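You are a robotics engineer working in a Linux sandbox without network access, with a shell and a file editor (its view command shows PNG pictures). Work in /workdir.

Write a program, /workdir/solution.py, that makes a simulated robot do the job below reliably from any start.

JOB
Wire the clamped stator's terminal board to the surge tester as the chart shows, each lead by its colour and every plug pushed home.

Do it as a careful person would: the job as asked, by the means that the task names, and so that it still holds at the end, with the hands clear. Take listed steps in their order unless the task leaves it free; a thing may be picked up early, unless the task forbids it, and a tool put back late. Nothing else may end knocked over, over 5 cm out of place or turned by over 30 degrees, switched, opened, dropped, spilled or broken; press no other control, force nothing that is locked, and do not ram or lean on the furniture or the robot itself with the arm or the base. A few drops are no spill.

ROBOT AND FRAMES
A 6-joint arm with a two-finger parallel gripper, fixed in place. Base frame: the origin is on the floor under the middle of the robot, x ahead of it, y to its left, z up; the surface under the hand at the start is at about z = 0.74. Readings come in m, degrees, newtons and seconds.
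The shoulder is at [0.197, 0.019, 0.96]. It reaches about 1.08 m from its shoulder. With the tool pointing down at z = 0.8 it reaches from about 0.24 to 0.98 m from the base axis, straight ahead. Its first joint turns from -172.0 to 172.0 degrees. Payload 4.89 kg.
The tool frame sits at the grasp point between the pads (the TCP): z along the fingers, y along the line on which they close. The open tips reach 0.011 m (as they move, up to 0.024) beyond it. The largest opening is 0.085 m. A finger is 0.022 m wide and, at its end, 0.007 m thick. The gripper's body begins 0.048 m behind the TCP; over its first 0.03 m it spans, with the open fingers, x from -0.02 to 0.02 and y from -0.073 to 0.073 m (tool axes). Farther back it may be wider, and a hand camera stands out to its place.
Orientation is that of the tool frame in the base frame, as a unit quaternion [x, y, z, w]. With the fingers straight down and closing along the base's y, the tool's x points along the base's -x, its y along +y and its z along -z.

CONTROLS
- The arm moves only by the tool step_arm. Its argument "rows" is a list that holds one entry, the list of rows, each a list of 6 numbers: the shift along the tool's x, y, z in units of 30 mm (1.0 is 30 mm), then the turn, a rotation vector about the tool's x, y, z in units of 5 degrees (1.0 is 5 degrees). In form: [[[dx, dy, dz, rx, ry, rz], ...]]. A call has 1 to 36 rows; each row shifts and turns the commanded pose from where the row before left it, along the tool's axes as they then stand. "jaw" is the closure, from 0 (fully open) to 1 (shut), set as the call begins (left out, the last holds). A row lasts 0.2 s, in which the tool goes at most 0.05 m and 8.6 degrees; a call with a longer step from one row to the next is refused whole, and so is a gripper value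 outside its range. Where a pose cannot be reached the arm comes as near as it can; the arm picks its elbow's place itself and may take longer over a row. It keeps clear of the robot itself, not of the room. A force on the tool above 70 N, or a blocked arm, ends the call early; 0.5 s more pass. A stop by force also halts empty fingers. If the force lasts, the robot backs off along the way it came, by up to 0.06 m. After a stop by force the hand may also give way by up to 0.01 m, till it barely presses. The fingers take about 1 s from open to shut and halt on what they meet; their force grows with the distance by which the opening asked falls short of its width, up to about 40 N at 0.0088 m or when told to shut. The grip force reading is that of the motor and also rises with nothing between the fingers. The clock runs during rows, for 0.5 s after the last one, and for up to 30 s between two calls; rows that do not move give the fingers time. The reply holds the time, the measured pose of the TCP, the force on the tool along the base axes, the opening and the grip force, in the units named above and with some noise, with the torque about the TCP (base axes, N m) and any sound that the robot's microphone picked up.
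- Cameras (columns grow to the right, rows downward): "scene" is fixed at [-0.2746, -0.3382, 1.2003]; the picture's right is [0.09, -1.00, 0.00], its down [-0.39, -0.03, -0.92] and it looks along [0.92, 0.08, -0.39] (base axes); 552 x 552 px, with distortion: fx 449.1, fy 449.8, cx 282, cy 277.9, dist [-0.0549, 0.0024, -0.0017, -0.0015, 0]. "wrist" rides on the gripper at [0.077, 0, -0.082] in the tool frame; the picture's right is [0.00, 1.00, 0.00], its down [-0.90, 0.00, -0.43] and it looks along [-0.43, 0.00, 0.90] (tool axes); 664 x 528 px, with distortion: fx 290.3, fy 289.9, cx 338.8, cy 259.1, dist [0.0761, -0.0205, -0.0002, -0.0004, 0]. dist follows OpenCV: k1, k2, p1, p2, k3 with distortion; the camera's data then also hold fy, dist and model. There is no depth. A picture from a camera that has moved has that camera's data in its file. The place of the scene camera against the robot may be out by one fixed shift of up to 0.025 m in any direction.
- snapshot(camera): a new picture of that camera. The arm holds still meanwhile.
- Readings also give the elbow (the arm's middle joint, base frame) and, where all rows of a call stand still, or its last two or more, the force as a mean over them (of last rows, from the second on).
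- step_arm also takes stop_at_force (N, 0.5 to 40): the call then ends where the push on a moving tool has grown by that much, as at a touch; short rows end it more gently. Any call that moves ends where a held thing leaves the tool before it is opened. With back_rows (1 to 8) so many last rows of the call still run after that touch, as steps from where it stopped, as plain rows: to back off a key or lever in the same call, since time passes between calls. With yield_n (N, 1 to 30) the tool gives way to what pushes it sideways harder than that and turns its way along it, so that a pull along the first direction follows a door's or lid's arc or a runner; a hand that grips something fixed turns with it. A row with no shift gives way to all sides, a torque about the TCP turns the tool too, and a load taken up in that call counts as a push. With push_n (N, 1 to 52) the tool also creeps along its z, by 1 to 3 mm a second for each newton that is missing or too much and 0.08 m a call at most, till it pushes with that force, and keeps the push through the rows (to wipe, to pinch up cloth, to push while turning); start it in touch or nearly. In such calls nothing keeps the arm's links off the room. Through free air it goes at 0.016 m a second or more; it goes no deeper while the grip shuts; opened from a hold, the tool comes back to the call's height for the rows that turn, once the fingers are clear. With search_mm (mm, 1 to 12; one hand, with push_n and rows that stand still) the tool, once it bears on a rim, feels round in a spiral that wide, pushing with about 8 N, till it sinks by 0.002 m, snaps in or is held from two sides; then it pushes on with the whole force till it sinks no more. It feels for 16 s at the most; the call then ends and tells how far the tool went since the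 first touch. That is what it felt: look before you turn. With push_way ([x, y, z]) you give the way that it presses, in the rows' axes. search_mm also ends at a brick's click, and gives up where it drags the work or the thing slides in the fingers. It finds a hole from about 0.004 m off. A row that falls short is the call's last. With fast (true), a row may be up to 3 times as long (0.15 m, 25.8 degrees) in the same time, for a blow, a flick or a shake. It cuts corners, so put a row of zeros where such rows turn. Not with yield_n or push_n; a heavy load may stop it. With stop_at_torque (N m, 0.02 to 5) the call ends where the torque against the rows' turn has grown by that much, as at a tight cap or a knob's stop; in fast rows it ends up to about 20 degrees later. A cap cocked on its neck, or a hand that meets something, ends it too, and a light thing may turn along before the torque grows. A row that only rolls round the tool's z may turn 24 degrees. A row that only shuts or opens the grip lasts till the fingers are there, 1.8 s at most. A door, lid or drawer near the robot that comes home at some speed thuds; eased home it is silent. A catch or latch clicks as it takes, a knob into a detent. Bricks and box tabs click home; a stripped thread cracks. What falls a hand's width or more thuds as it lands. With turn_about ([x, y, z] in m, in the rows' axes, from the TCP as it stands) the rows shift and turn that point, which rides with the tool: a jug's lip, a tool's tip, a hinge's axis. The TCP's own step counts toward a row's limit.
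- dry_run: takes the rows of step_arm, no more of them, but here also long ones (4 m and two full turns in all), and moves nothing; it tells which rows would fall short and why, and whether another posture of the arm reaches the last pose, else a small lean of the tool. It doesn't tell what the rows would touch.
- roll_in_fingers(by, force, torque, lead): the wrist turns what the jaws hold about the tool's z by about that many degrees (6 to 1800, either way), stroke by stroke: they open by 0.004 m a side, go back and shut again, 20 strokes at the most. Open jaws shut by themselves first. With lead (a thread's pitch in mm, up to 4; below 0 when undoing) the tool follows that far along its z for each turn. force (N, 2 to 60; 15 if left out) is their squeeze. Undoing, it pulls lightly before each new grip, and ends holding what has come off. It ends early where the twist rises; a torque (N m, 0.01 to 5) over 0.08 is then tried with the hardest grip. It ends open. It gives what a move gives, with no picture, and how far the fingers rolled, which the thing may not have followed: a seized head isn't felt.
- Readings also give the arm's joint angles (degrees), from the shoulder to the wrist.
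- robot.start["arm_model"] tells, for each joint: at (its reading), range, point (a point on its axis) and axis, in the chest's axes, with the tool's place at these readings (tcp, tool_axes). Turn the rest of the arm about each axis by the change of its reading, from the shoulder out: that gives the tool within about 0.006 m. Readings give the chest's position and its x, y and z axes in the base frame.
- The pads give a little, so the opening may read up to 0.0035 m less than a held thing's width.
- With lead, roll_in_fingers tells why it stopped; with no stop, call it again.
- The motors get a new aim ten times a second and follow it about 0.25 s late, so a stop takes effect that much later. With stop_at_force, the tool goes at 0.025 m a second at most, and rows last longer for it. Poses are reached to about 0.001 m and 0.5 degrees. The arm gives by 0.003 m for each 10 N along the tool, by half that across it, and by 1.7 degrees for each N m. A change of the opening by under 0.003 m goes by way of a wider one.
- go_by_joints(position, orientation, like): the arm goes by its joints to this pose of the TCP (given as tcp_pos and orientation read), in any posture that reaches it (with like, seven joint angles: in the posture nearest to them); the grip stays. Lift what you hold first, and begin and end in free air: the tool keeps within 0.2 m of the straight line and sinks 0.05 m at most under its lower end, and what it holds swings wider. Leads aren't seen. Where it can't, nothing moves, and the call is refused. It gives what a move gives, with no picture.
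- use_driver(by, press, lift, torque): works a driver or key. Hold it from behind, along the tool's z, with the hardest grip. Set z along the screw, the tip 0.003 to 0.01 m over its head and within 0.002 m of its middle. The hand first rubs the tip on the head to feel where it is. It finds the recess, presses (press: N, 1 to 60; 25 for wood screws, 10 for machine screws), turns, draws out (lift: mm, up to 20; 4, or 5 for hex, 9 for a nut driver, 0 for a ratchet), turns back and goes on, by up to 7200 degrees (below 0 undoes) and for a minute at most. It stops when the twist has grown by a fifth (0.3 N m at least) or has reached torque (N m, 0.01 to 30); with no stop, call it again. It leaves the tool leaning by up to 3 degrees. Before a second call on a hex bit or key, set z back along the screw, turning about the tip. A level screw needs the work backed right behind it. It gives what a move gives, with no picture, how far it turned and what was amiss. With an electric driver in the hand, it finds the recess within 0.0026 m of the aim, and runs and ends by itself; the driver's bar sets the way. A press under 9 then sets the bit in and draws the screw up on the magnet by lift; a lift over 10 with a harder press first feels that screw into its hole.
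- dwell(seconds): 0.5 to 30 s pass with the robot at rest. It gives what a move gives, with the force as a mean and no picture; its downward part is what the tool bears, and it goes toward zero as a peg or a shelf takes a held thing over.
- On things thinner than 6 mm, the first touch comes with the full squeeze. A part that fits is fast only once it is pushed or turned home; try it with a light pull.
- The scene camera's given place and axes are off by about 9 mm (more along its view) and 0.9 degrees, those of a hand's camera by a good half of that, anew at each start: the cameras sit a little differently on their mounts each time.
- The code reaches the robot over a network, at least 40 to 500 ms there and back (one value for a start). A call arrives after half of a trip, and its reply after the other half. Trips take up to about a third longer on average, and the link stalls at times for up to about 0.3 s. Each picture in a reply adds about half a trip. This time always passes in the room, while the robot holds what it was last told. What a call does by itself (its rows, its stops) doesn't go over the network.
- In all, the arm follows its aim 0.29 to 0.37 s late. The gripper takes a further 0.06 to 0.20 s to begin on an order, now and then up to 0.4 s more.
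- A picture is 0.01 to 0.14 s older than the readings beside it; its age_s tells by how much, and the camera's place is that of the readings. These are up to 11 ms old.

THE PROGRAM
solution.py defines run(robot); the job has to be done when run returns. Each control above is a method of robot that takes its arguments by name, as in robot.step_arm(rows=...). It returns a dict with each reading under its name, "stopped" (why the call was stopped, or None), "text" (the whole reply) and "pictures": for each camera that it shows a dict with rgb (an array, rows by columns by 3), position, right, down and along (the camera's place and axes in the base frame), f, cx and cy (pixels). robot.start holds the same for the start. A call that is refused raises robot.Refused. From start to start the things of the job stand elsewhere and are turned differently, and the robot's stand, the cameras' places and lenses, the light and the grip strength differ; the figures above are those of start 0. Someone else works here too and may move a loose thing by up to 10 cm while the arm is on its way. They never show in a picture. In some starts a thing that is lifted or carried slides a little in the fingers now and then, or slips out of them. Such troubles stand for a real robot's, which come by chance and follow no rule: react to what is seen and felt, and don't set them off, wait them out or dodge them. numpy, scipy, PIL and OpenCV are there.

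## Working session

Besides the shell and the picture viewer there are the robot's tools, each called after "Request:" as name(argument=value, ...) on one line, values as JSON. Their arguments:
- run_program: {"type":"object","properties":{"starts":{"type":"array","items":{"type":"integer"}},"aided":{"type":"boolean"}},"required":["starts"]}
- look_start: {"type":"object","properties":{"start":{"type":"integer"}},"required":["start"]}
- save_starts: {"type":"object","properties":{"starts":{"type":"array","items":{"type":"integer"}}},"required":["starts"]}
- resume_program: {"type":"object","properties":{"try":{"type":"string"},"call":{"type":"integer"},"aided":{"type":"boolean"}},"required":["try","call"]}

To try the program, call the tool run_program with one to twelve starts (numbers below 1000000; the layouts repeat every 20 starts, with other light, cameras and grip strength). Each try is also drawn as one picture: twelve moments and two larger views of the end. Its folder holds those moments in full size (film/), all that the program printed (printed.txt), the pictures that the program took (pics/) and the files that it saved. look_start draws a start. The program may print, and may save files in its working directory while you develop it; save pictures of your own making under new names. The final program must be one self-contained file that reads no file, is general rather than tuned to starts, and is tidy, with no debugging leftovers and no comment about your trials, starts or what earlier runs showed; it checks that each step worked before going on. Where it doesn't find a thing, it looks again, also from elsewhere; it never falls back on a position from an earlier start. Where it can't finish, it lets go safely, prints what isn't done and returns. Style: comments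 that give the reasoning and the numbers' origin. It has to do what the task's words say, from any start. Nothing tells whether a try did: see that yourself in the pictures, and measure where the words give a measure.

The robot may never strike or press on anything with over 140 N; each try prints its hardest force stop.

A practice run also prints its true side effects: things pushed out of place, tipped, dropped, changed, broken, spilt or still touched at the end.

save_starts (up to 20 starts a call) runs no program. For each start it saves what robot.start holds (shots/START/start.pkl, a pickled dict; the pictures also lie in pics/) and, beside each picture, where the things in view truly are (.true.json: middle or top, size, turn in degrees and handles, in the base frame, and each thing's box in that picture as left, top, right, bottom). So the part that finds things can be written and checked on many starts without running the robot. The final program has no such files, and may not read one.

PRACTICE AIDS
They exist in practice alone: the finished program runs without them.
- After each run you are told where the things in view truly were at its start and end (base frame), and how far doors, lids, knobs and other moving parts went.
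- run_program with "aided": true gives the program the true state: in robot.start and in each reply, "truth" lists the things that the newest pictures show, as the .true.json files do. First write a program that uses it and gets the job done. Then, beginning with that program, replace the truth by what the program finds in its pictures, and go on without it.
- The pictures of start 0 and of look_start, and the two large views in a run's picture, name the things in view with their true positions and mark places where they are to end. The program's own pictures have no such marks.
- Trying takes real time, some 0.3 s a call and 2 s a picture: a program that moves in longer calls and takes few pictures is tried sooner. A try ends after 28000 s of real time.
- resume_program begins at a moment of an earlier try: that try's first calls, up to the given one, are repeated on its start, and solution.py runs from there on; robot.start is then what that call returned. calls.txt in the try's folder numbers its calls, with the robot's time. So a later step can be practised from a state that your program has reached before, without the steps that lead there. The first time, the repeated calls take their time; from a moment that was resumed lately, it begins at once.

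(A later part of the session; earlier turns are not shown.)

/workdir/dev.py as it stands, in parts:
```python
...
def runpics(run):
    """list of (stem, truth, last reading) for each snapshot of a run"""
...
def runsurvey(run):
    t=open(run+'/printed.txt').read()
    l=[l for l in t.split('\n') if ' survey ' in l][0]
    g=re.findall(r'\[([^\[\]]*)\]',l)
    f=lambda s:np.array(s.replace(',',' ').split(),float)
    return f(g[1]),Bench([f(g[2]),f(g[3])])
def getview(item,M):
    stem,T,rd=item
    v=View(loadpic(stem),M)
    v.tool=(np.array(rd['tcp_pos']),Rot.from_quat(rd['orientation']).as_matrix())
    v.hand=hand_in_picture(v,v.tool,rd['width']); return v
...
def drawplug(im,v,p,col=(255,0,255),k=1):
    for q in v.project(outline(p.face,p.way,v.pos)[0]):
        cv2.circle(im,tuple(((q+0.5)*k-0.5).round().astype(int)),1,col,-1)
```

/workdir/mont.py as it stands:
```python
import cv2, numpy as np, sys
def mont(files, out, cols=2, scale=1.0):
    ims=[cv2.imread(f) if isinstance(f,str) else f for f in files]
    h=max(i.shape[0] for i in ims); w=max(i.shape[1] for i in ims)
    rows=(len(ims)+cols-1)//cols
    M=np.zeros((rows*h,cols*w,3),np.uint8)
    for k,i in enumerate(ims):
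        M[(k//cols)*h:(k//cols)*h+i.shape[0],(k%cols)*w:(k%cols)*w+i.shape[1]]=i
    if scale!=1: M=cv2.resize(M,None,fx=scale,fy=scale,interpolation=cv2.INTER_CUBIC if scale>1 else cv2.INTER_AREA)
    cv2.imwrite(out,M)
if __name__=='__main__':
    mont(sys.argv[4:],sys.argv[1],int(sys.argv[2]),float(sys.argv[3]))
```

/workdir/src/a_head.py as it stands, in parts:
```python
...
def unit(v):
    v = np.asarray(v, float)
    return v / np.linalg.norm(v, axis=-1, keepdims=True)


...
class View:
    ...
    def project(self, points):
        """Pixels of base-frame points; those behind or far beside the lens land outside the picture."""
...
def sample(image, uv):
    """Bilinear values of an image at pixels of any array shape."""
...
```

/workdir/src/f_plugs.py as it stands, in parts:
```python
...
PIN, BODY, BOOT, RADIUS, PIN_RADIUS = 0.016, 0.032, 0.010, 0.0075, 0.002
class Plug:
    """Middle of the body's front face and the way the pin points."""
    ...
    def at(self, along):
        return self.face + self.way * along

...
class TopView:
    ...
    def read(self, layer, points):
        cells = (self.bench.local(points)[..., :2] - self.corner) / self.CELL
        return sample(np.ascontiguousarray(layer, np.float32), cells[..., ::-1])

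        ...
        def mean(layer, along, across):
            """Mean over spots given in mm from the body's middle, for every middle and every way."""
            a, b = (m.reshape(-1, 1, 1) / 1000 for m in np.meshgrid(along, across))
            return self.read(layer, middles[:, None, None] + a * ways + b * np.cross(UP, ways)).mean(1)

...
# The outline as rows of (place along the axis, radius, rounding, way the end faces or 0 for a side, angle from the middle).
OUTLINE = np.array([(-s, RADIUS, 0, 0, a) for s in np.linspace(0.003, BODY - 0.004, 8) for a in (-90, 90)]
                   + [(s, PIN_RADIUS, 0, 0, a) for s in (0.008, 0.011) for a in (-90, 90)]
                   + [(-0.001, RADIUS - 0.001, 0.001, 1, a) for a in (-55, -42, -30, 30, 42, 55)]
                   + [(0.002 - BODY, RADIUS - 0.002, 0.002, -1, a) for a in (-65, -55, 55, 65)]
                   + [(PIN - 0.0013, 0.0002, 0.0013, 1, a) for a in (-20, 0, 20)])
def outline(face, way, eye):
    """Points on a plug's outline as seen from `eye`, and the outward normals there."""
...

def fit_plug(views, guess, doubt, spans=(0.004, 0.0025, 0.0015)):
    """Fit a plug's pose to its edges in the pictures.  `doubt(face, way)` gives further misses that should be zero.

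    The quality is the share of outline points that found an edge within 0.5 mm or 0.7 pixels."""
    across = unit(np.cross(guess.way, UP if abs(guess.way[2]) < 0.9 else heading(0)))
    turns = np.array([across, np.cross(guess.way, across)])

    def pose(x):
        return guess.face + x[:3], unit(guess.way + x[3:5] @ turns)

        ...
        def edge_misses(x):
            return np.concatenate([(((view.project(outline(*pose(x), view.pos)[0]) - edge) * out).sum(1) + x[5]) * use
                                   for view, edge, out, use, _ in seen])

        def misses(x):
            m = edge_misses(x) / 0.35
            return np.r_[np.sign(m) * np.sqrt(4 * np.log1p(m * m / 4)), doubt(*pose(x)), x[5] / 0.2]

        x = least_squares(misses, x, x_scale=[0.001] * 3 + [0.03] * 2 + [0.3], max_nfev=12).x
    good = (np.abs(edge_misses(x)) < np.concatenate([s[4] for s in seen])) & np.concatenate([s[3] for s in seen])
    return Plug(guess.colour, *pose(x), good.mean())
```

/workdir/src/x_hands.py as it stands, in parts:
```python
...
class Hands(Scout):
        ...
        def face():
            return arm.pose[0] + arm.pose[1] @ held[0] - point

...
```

View /workdir/runs/009_start12/film.png

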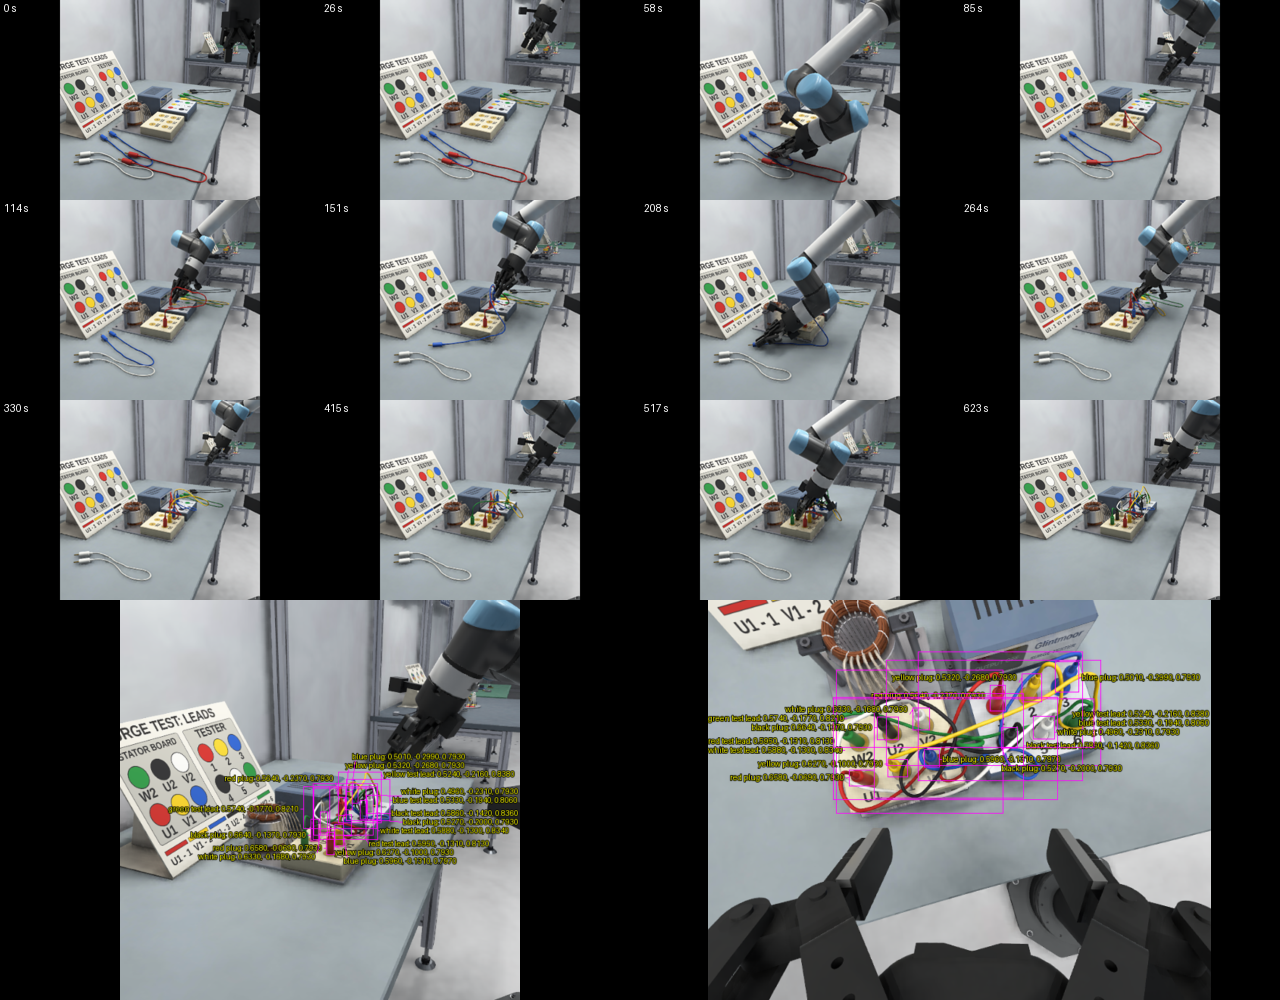

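```bash
cd /workdir && cat > pm.py <<'E'
import sys
from dev import *
# pm.py run cols scale crop(x0,y0,x1,y1 or -) picnumbers...
run='runs/'+sys.argv[1]; P=runpics(run); ims=[]
for k in sys.argv[5:]:
    im=cv2.imread(P[int(k)-1][0]+'.png')
    if sys.argv[4]!='-':
        x0,y0,x1,y1=map(int,sys.argv[4].split(',')); im=im[y0:y1,x0:x1].copy()
    cv2.putText(im,k,(3,16),0,0.6,(255,0,255),2); ims.append(im)
mont(ims,'v/a.png',int(sys.argv[2]),float(sys.argv[3]))
E
python3 pm.py 009_start12 4 1.1 170,60,510,340 13 18 26 31 36 41 46 51 59 64 69 74; cp v/a.png v/b.png; python3 pm.py 009_start12 4 0.62 - 22 23 24 25 55 56 57 58
```

```text
(no output)
```

View /workdir/v/b.png

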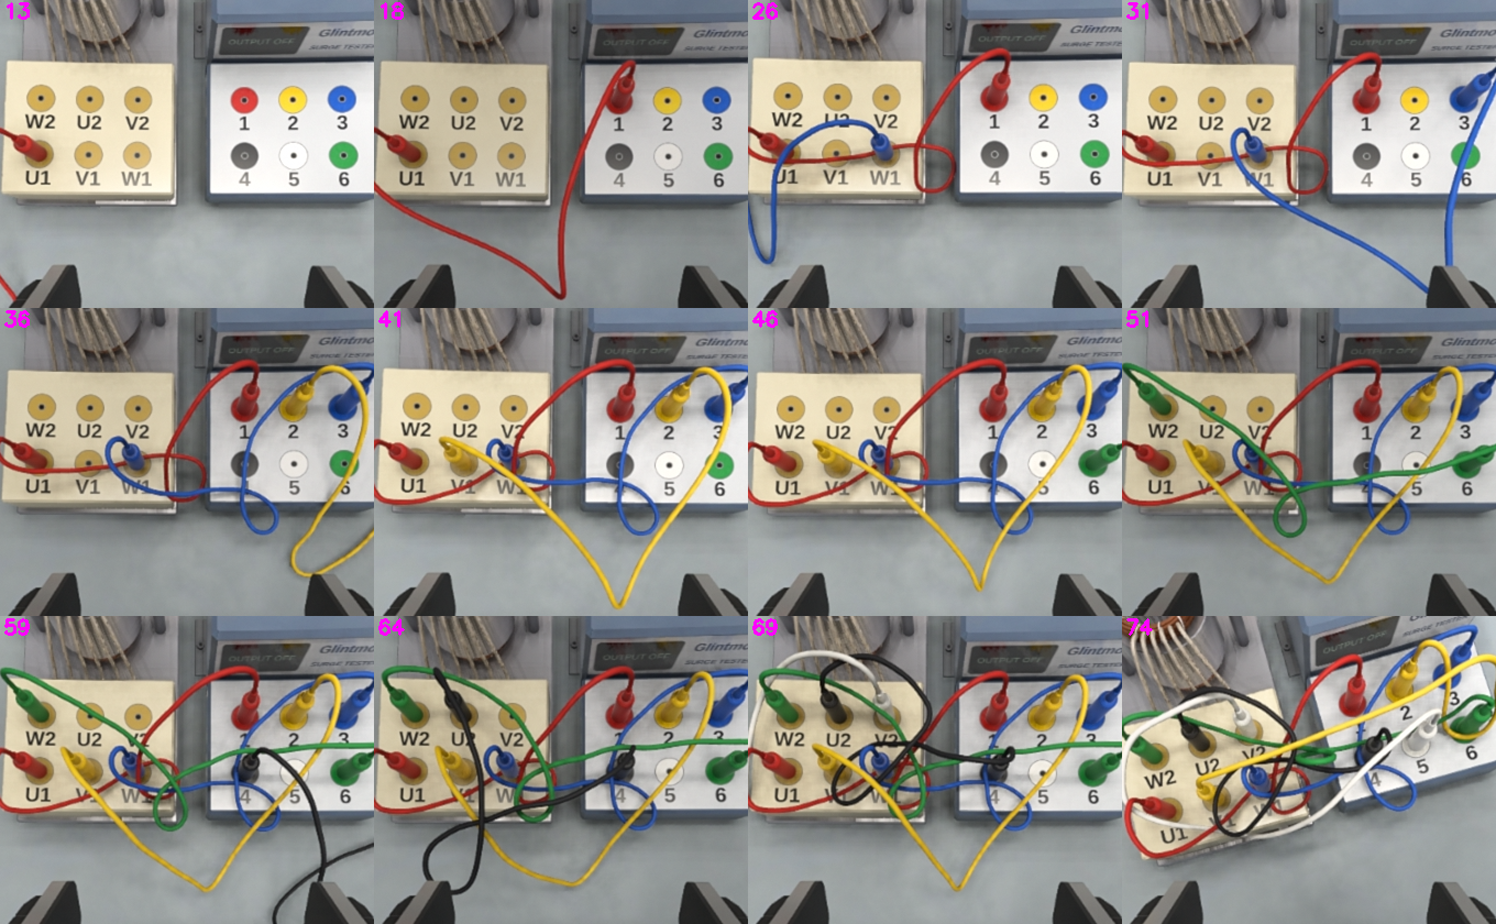

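View /workdir/v/a.png

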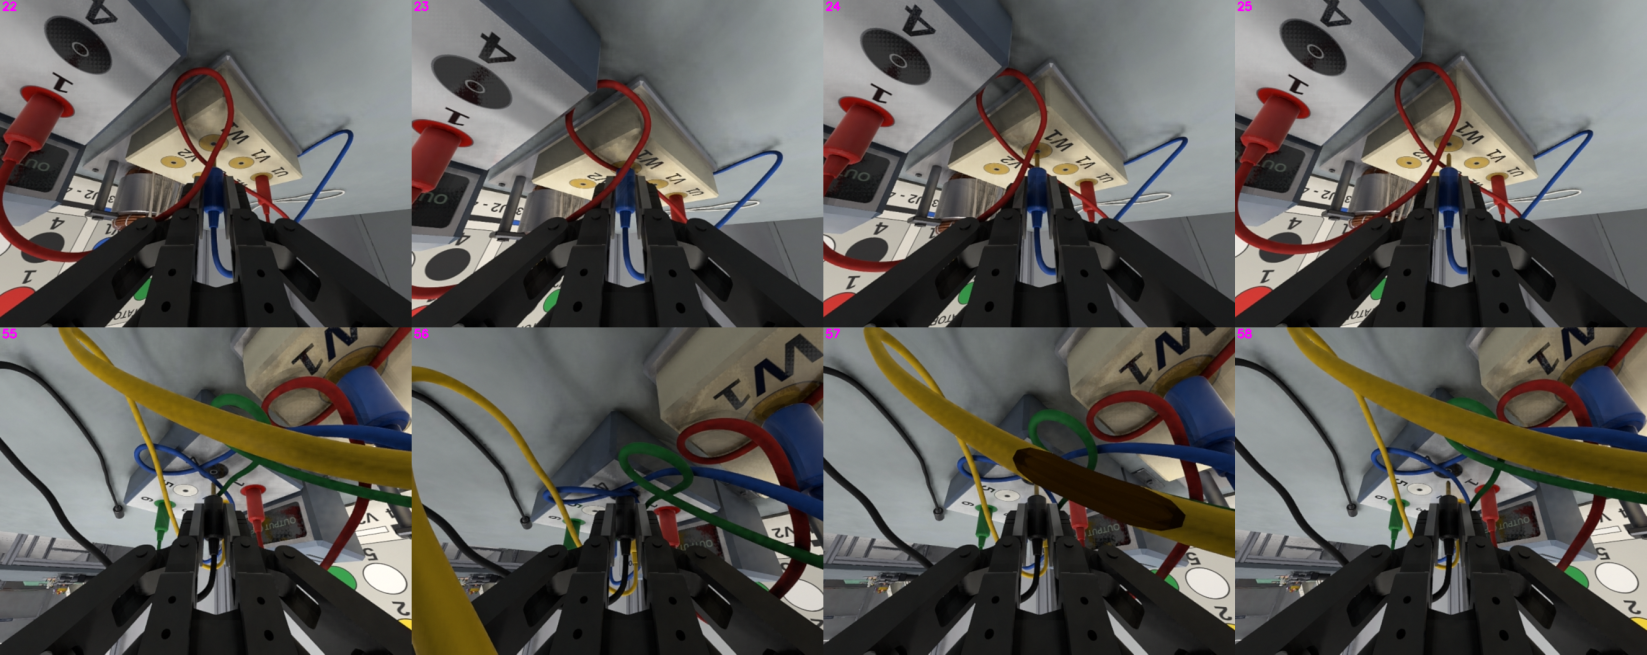

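```bash
cd /workdir && cat > t7.py <<'E'
from dev import *
import sys
ims=[]
for run in sys.argv[1:]:
    run='runs/'+run; M,b=runsurvey(run); P=runpics(run)
    L=open(run+'/printed.txt').read().split('\n'); col=None
    for l in L:
        m=re.search(r'== (\w+)',l)
        if m: col=m.group(1)
        if '] hold' not in l: continue
        k=int(re.search(r' p(\d+)',l).group(1)); g=[np.array(x.replace(',',' ').split(),float) for x in re.findall(r'\[([^\[\]]*)\]',l)[1:]]
        v=getview(P[k-1],M); place,axes=v.tool; held=g[2:4]
        tp=[t for t in P[k-1][1] if t['name']==col+' plug' and t['centre'][2]>0.82]
        nom=Plug(col,place+axes@held[0],axes@held[1])
        s=''
        if tp:
            t=tp[0]; s='true-nom centre %s tilt %d'%(((np.array(t['centre'])-nom.at(-0.013))@axes*1000).round(1),t['tilt'])
        print(k,col,'fit',((g[0]-0.013*g[1])*1000).round(1),round(np.degrees(g[1][0]/held[1][2]),1),s)
        im=cv2.resize(v.rgb,None,fx=3,fy=3,interpolation=cv2.INTER_CUBIC); drawplug(im,v,nom,k=3)
        x,y=(v.project(nom.at(-0.013))*3).astype(int); ims.append(im[y-190:y+260,x-100:x+100,::-1])
mont(ims,'v/a.png',8)
E
python3 t7.py 009_start12 009_start0
```

```text
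11 red fit [-0.7 -0.1 -0.5] 2.8 true-nom centre [ 1.  -0.  -1.2] tilt 1
16 red fit [-1.3 -0.   1. ] 0.3 true-nom centre [ 0.9 -0.1 -0.3] tilt 2
21 blue fit [-1.5 -0.2  0.7] 2.3 true-nom centre [ 0.8  0.4 -0.6] tilt 2
29 blue fit [-1.8 -0.2  0.3] 1.1 true-nom centre [ 0.   0.1 -1.1] tilt 2
34 yellow fit [-1.7  0.3 -0.7] -0.1 true-nom centre [-0.6  0.4 -1.2] tilt 2
39 yellow fit [-1.3 -0.1 -0.1] 4.0 true-nom centre [ 0.6 -0.2 -1.5] tilt 1
44 green fit [-1.   0.7 -0.5] 1.6 
49 green fit [-2.   0.2  0.6] 0.5 
54 black fit [-2.   0.6  0.9] 1.3 true-nom centre [-0.4 -0.1 -0.2] tilt 1
62 black fit [-1.9  0.2  2.3] 0.1 true-nom centre [ 0.9 -0.4  0.1] tilt 3
67 white fit [-1.7 -0.6  0.2] 1.3 true-nom centre [ 0.6 -0.2 -0.8] tilt 0
72 white fit [-1.1 -0.2 -0.7] 0.2 true-nom centre [ 0.1 -0.5  0.1] tilt 2
8 red fit [-0.4  0.1  0. ] 5.6 true-nom centre [ 2.1  0.1 -0.6] tilt 25
16 red fit [-0.7 -0.1 -1.1] 1.6 true-nom centre [ 0.2 -0.5 -0.8] tilt 3
21 blue fit [-0.9 -0.7 -0.5] 1.5 true-nom centre [ 0.7 -0.5 -0.2] tilt 2
```

View /workdir/v/a.png

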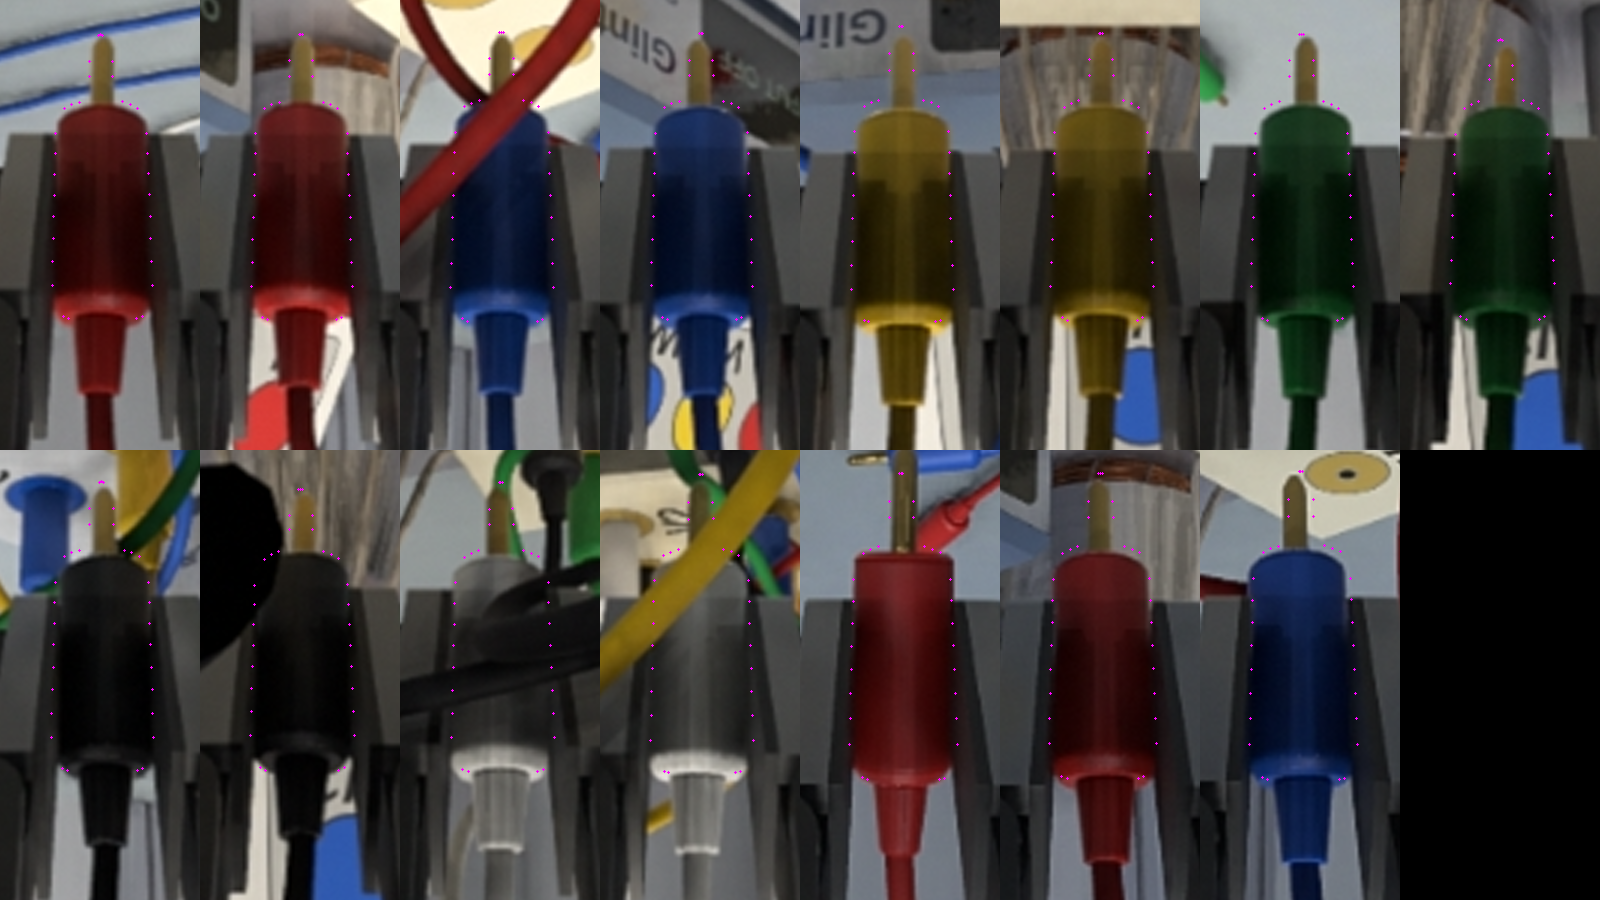

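```bash
cd /workdir && cat > t8.py <<'E'
from dev import *
import sys
ims=[]
for run in sys.argv[1:]:
    run='runs/'+run; M,b=runsurvey(run); P=runpics(run)
    L=open(run+'/printed.txt').read().split('\n'); col=None
    for l in L:
        m=re.search(r'== (\w+)',l)
        if m: col=m.group(1)
        if '] near' not in l: continue
        k=int(re.search(r' p(\d+)',l).group(1)); g=[np.array(x.replace(',',' ').split(),float) for x in re.findall(r'\[([^\[\]]*)\]',l)[1:]]
        v=getview(P[k-1],M)
        p=fit_plug([v],Plug(col,g[0],g[1]),lambda face,way:[(face[2]-b.table-RADIUS)/0.0001,way[2]/0.003])
        # unwarp: plane through the axis facing the camera, 0.1 mm cells
        side=unit(np.cross(p.way,v.pos-p.face))
        s,t=np.meshgrid(np.arange(0.024,-0.056,-0.0001),np.arange(-0.012,0.012,0.0001),indexing='ij')
        im=sample(v.rgb,v.project(p.face+s[...,None]*p.way+t[...,None]*side)).copy()
        pts=outline(p.face,p.way,v.pos)[0]; n=np.cross(p.way,side); r=unit(pts-v.pos); q=v.pos+r*((p.face-v.pos)@n/(r@n))[:,None]-p.face
        for a in q: cv2.circle(im,(int((a@side+0.012)*1e4),int((0.024-a@p.way)*1e4)),2,(255,0,255),-1)
        for y in range(40,800,100): cv2.line(im,(0,y),(15,y),(0,0,0),1)
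        print(k,col,round(np.degrees(np.arccos(unit(p.face-v.pos)@p.way))),end='; ')
        ims.append(im[:,:,::-1])
mont(ims[:12:2],'v/a.png',6)
E
python3 t8.py 009_start12
```

```text
10 red 72; 15 red 69; 20 blue 71; 28 blue 70; 33 yellow 74; 38 yellow 70; 43 green 70; 48 green 66; 53 black 70; 61 black 68; 66 white 71; 71 white 73; 
```

View /workdir/v/a.png

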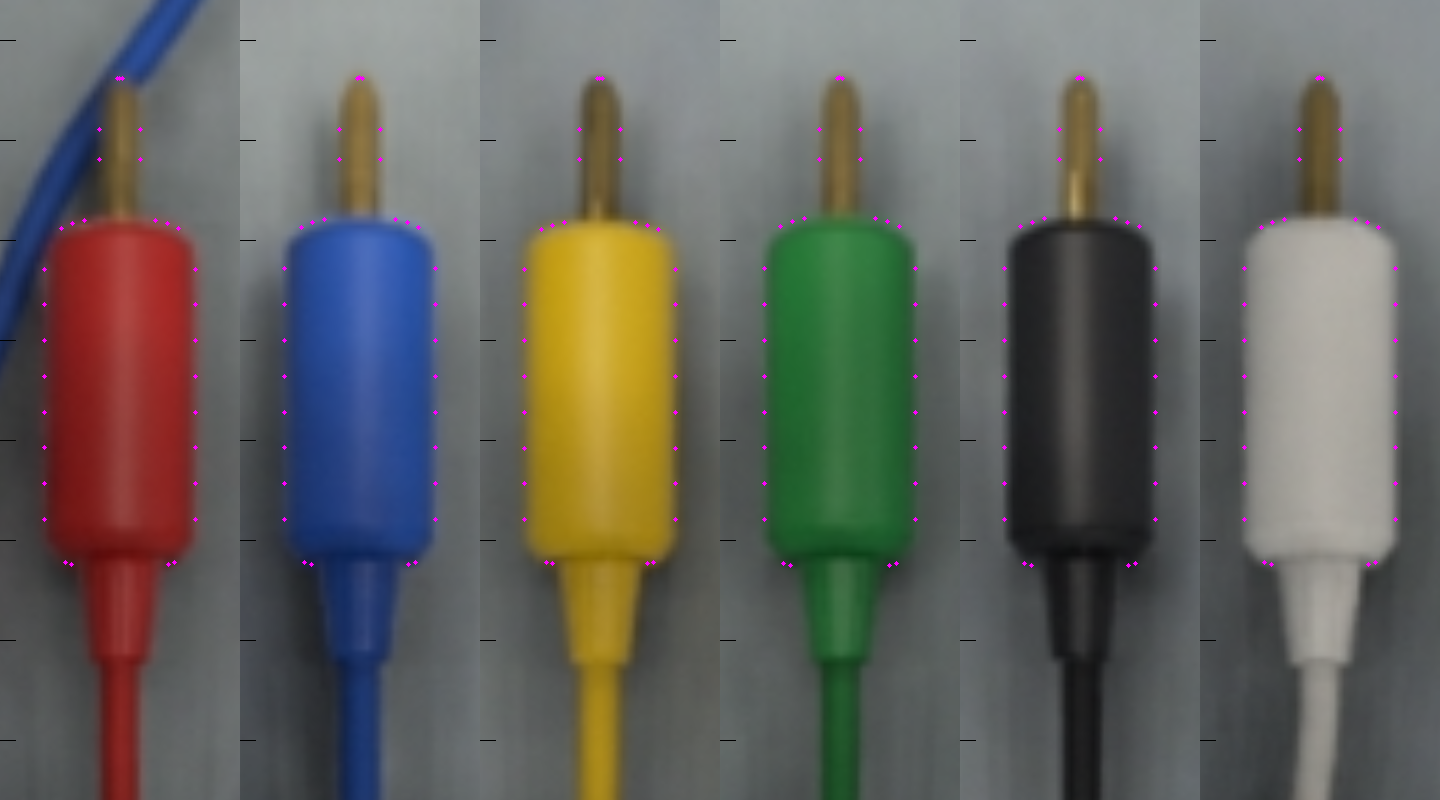

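```bash
cd /workdir && python3 - <<'E'
p='/workdir/src/f_plugs.py'; s=open(p).read()
a=s.index('OUTLINE = '); b=s.index('def fit_plug')
s=s[:a]+'''OUTLINE = np.array([(-s, RADIUS, 0, 0, a) for s in np.linspace(0.003, BODY - 0.004, 6) for a in (-90, 90)]
                   + [(s, PIN_RADIUS, 0, 0, a) for s in (0.008, 0.011) for a in (-90, 90)]
                   + [(-BODY - s, 0.0041 - 0.12 * s, 0, 0, a) for s in (0.004, 0.0075) for a in (-90, 90)]
                   + [(-0.0016, RADIUS - 0.0016, 0.0016, 1, a) for a in (-55, -42, -30, 30, 42, 55)]
                   + [(0.003 - BODY, RADIUS - 0.003, 0.003, -1, a) for a in (-80, -65, 65, 80)]
                   + [(PIN - 0.001, 0.0002, 0.001, 1, a) for a in (-20, 0, 20)])


def outline(face, way, eye):
    """Points on the outline of a plug, or of many, as seen from `eye`, and the outward normals there."""
    def dot(a, b):
        return (a * b).sum(-1, keepdims=True)

    along, radius, rounding, sense, angle = OUTLINE.T[:, :, None]
    face, way = face[..., None, :], way[..., None, :]
    middle = face + way * along
    near = eye - face - way * dot(eye - face, way)
    distance = np.sqrt(dot(near, near))
    near = near / distance
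    # A side's edge is where the sight line grazes it; of a rim, the half shows that reaches farther out.
    angle = np.where(sense == 0, np.sign(angle) * np.arccos(np.minimum(radius / distance, 0.9)), np.radians(angle))
    half = np.where(sense * dot(middle - eye, way) < 0, -1, 1)
    radial = half * near * np.cos(angle) + np.cross(way, near) * np.sin(angle)
    spot = middle + radius * radial
    normal = unit(np.cross(np.cross(way, radial), spot - eye) + 1e-12)
    normal = np.where(sense == 0, radial, normal * np.sign(dot(normal, radial + sense * way)))
    return spot + rounding * normal, normal


'''+s[b:]
open(p,'w').write(s)
E
cat > t8.py <<'E'
from dev import *
import sys,dev
src=open('src/f_plugs.py').read(); src=src[src.index('def fit_plug'):].replace('    return Plug(guess.colour, *pose(x), good.mean())','    p=Plug(guess.colour, *pose(x), good.mean()); p.res=(edge_misses(x)-x[5]); p.bias=x[5]; return p')
exec(src)
R=[];Q=[];H=[]
for run in sys.argv[1:]:
    run='runs/'+run; M,b=runsurvey(run); P=runpics(run)
    L=open(run+'/printed.txt').read().split('\n'); col=None
    for l in L:
        m=re.search(r'== (\w+)',l)
        if m: col=m.group(1)
        if '] near' not in l and '] hold' not in l: continue
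        k=int(re.search(r' p(\d+)',l).group(1)); g=[np.array(x.replace(',',' ').split(),float) for x in re.findall(r'\[([^\[\]]*)\]',l)[1:]]
        v=getview(P[k-1],M)
        if 'near' in l:
            p=fit_plug([v],Plug(col,g[0],g[1]),lambda face,way:[(face[2]-b.table-RADIUS)/0.0001,way[2]/0.003]); R.append(p.res)
            q=fit_plug([v],p,lambda face,way:[(face[2]-b.table-RADIUS)/0.01,way[2]/0.3]); Q.append([(q.at(-0.016)[2]-b.table-RADIUS)*1000,np.degrees(q.way[2]),q.bias])
        else:
            place,axes=v.tool; held=g[2:4]; nom=Plug(col,place+axes@held[0],axes@held[1])
            p=fit_plug([v],nom,lambda face,way:np.r_[np.cross(face-nom.face,nom.way)/0.0005,(way-nom.way)/0.005]); H.append(p.res)
np.set_printoptions(precision=2)
print(np.median(R,0)); print(np.median(H,0)); print(np.median(Q,0),np.std(Q,0))
E
python3 t8.py 009_start12;python3 t8.py 009_start0
```

```text
[0.36 0.43 0.49 0.44 0.41 0.45 0.37 0.41 0.4  0.39 0.41 0.47 0.39 0.36 0.41 0.3  0.23 0.17 0.2  0.25 0.43 0.32 0.21 0.18 0.31 0.38 0.33 0.2  0.13 0.31 0.11 0.14 0.13]
[ 0.37  0.3   0.3   0.4  -0.08 -0.26  0.31  0.52  0.61  0.5   1.13  1.12  0.49  0.27  0.53  0.08  0.22  0.3   0.13  0.26  0.2   0.21  0.1   0.13  0.08  0.12  0.42 -0.18 -0.37  0.43  0.13  0.17 -0.02]
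[-0.27  0.81 -0.26] [1.13 0.92 0.05]
[ 0.37  0.48  0.42  0.5   0.48  0.51  0.5   0.5   0.46  0.46  0.47  0.45  0.26  0.23  0.26  0.19  0.25  0.21  0.2   0.22  0.38  0.3   0.17  0.18  0.28  0.39  0.19  0.02 -0.01  0.19  0.03 -0.04  0.02]
[ 0.15  0.31  1.32 -0.09  1.81  0.76  0.5   1.32 -0.16  1.41  0.98  1.33  0.47  0.48  0.5   0.31  0.56  0.03  0.51  0.09  0.08  0.25  0.12  0.26  0.3   0.2   0.49 -0.51 -0.55  0.17 -0.09 -0.07 -0.07]
[ 0.12  0.94 -0.29] [1.15 0.3  0.05]
```

```bash
cd /workdir && ls && ls src && wc -l src/*.py && cat build.sh && cat devwrap.py
```

```text
__pycache__
build.sh
dev.py
devwrap.py
exp0.py
exp1.py
exp2.py
exp3.py
exp4.py
exp5.py
layouts.pkl
lib.py
mont.py
pics
pm.py
runs
shots
solution.py
src
start0
t1.py
t2.py
t3.py
t4.py
t5.py
t6.py
t7.py
t8.py
v
a_head.py
b_arm.py
c_sockets.py
d_bench.py
e_chart.py
f_plugs.py
w_job.py
x_hands.py
   78 src/a_head.py
  186 src/b_arm.py
  113 src/c_sockets.py
   51 src/d_bench.py
   70 src/e_chart.py
  150 src/f_plugs.py
  153 src/w_job.py
  179 src/x_hands.py
  980 total
#!/bin/bash
# build.sh [experiment]: development build of solution.py
cd /workdir
if [ -n "$1" ]; then cat src/[a-y]_*.py $1 devwrap.py > solution.py; else cat src/[a-z]_*.py devwrap.py > solution.py; fi
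python3 -m py_compile solution.py

# ---- development wrapper
import json as _json, pickle as _pickle
np.set_printoptions(precision=4, suppress=True, linewidth=220)
_SKIP=('time_s','tcp_pos','orientation','wrist_force','wrist_torque','width','gripper_force','joint angles','elbow','chest position','chest axes',"joints allow a turn about the tool's z of",'truth','mean force')
class _Spy:
    def __init__(s,robot):
        s._r=robot; s.start=robot.start; s.Refused=robot.Refused; s.n=0; s.pics=0; s.last=robot.start; s.truth=robot.start.get('truth')
        s.f=open('log.jsonl','w')
    def __getattr__(s,name):
        fn=getattr(s._r,name)
        def call(**kw):
            r=fn(**kw); s.n+=1
            rec={k:v for k,v in r.items() if k not in('pictures','text')}
            rec['call']=s.n; rec['name']=name; rec['kw']={k:v for k,v in kw.items() if k!='rows'}
            if 'rows' in kw: rec['nrows']=len(kw['rows'][0])
            if r.get('truth') is not None: s.truth=r['truth']
            if name=='snapshot':
                s.pics+=1; rec['pic']=s.pics; rec['position']=list(r['pictures'][kw['camera']]['position'])
            elif 'tcp_pos' in r:
                s.last=r
                extra=[l for l in r['text'].split('\n') if l.split(':')[0] not in _SKIP]
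                rec['extra']=extra
                if extra or r['stopped']: print(f'   [{s.n}] t={r["time_s"]}',r['stopped'],extra)
            s.f.write(_json.dumps(rec,default=lambda o:np.asarray(o).tolist())+'\n'); s.f.flush()
            return r
        return call
_SPY=None
def note(*a):
    print(f'[{_SPY.n} p{_SPY.pics} t{_SPY.last["time_s"]}]',*[round(float(x),4) if isinstance(x,(float,np.floating)) else x for x in a])
_run=run
def run(robot):
    global _SPY
    _SPY=_Spy(robot)
    _run(_SPY)
```

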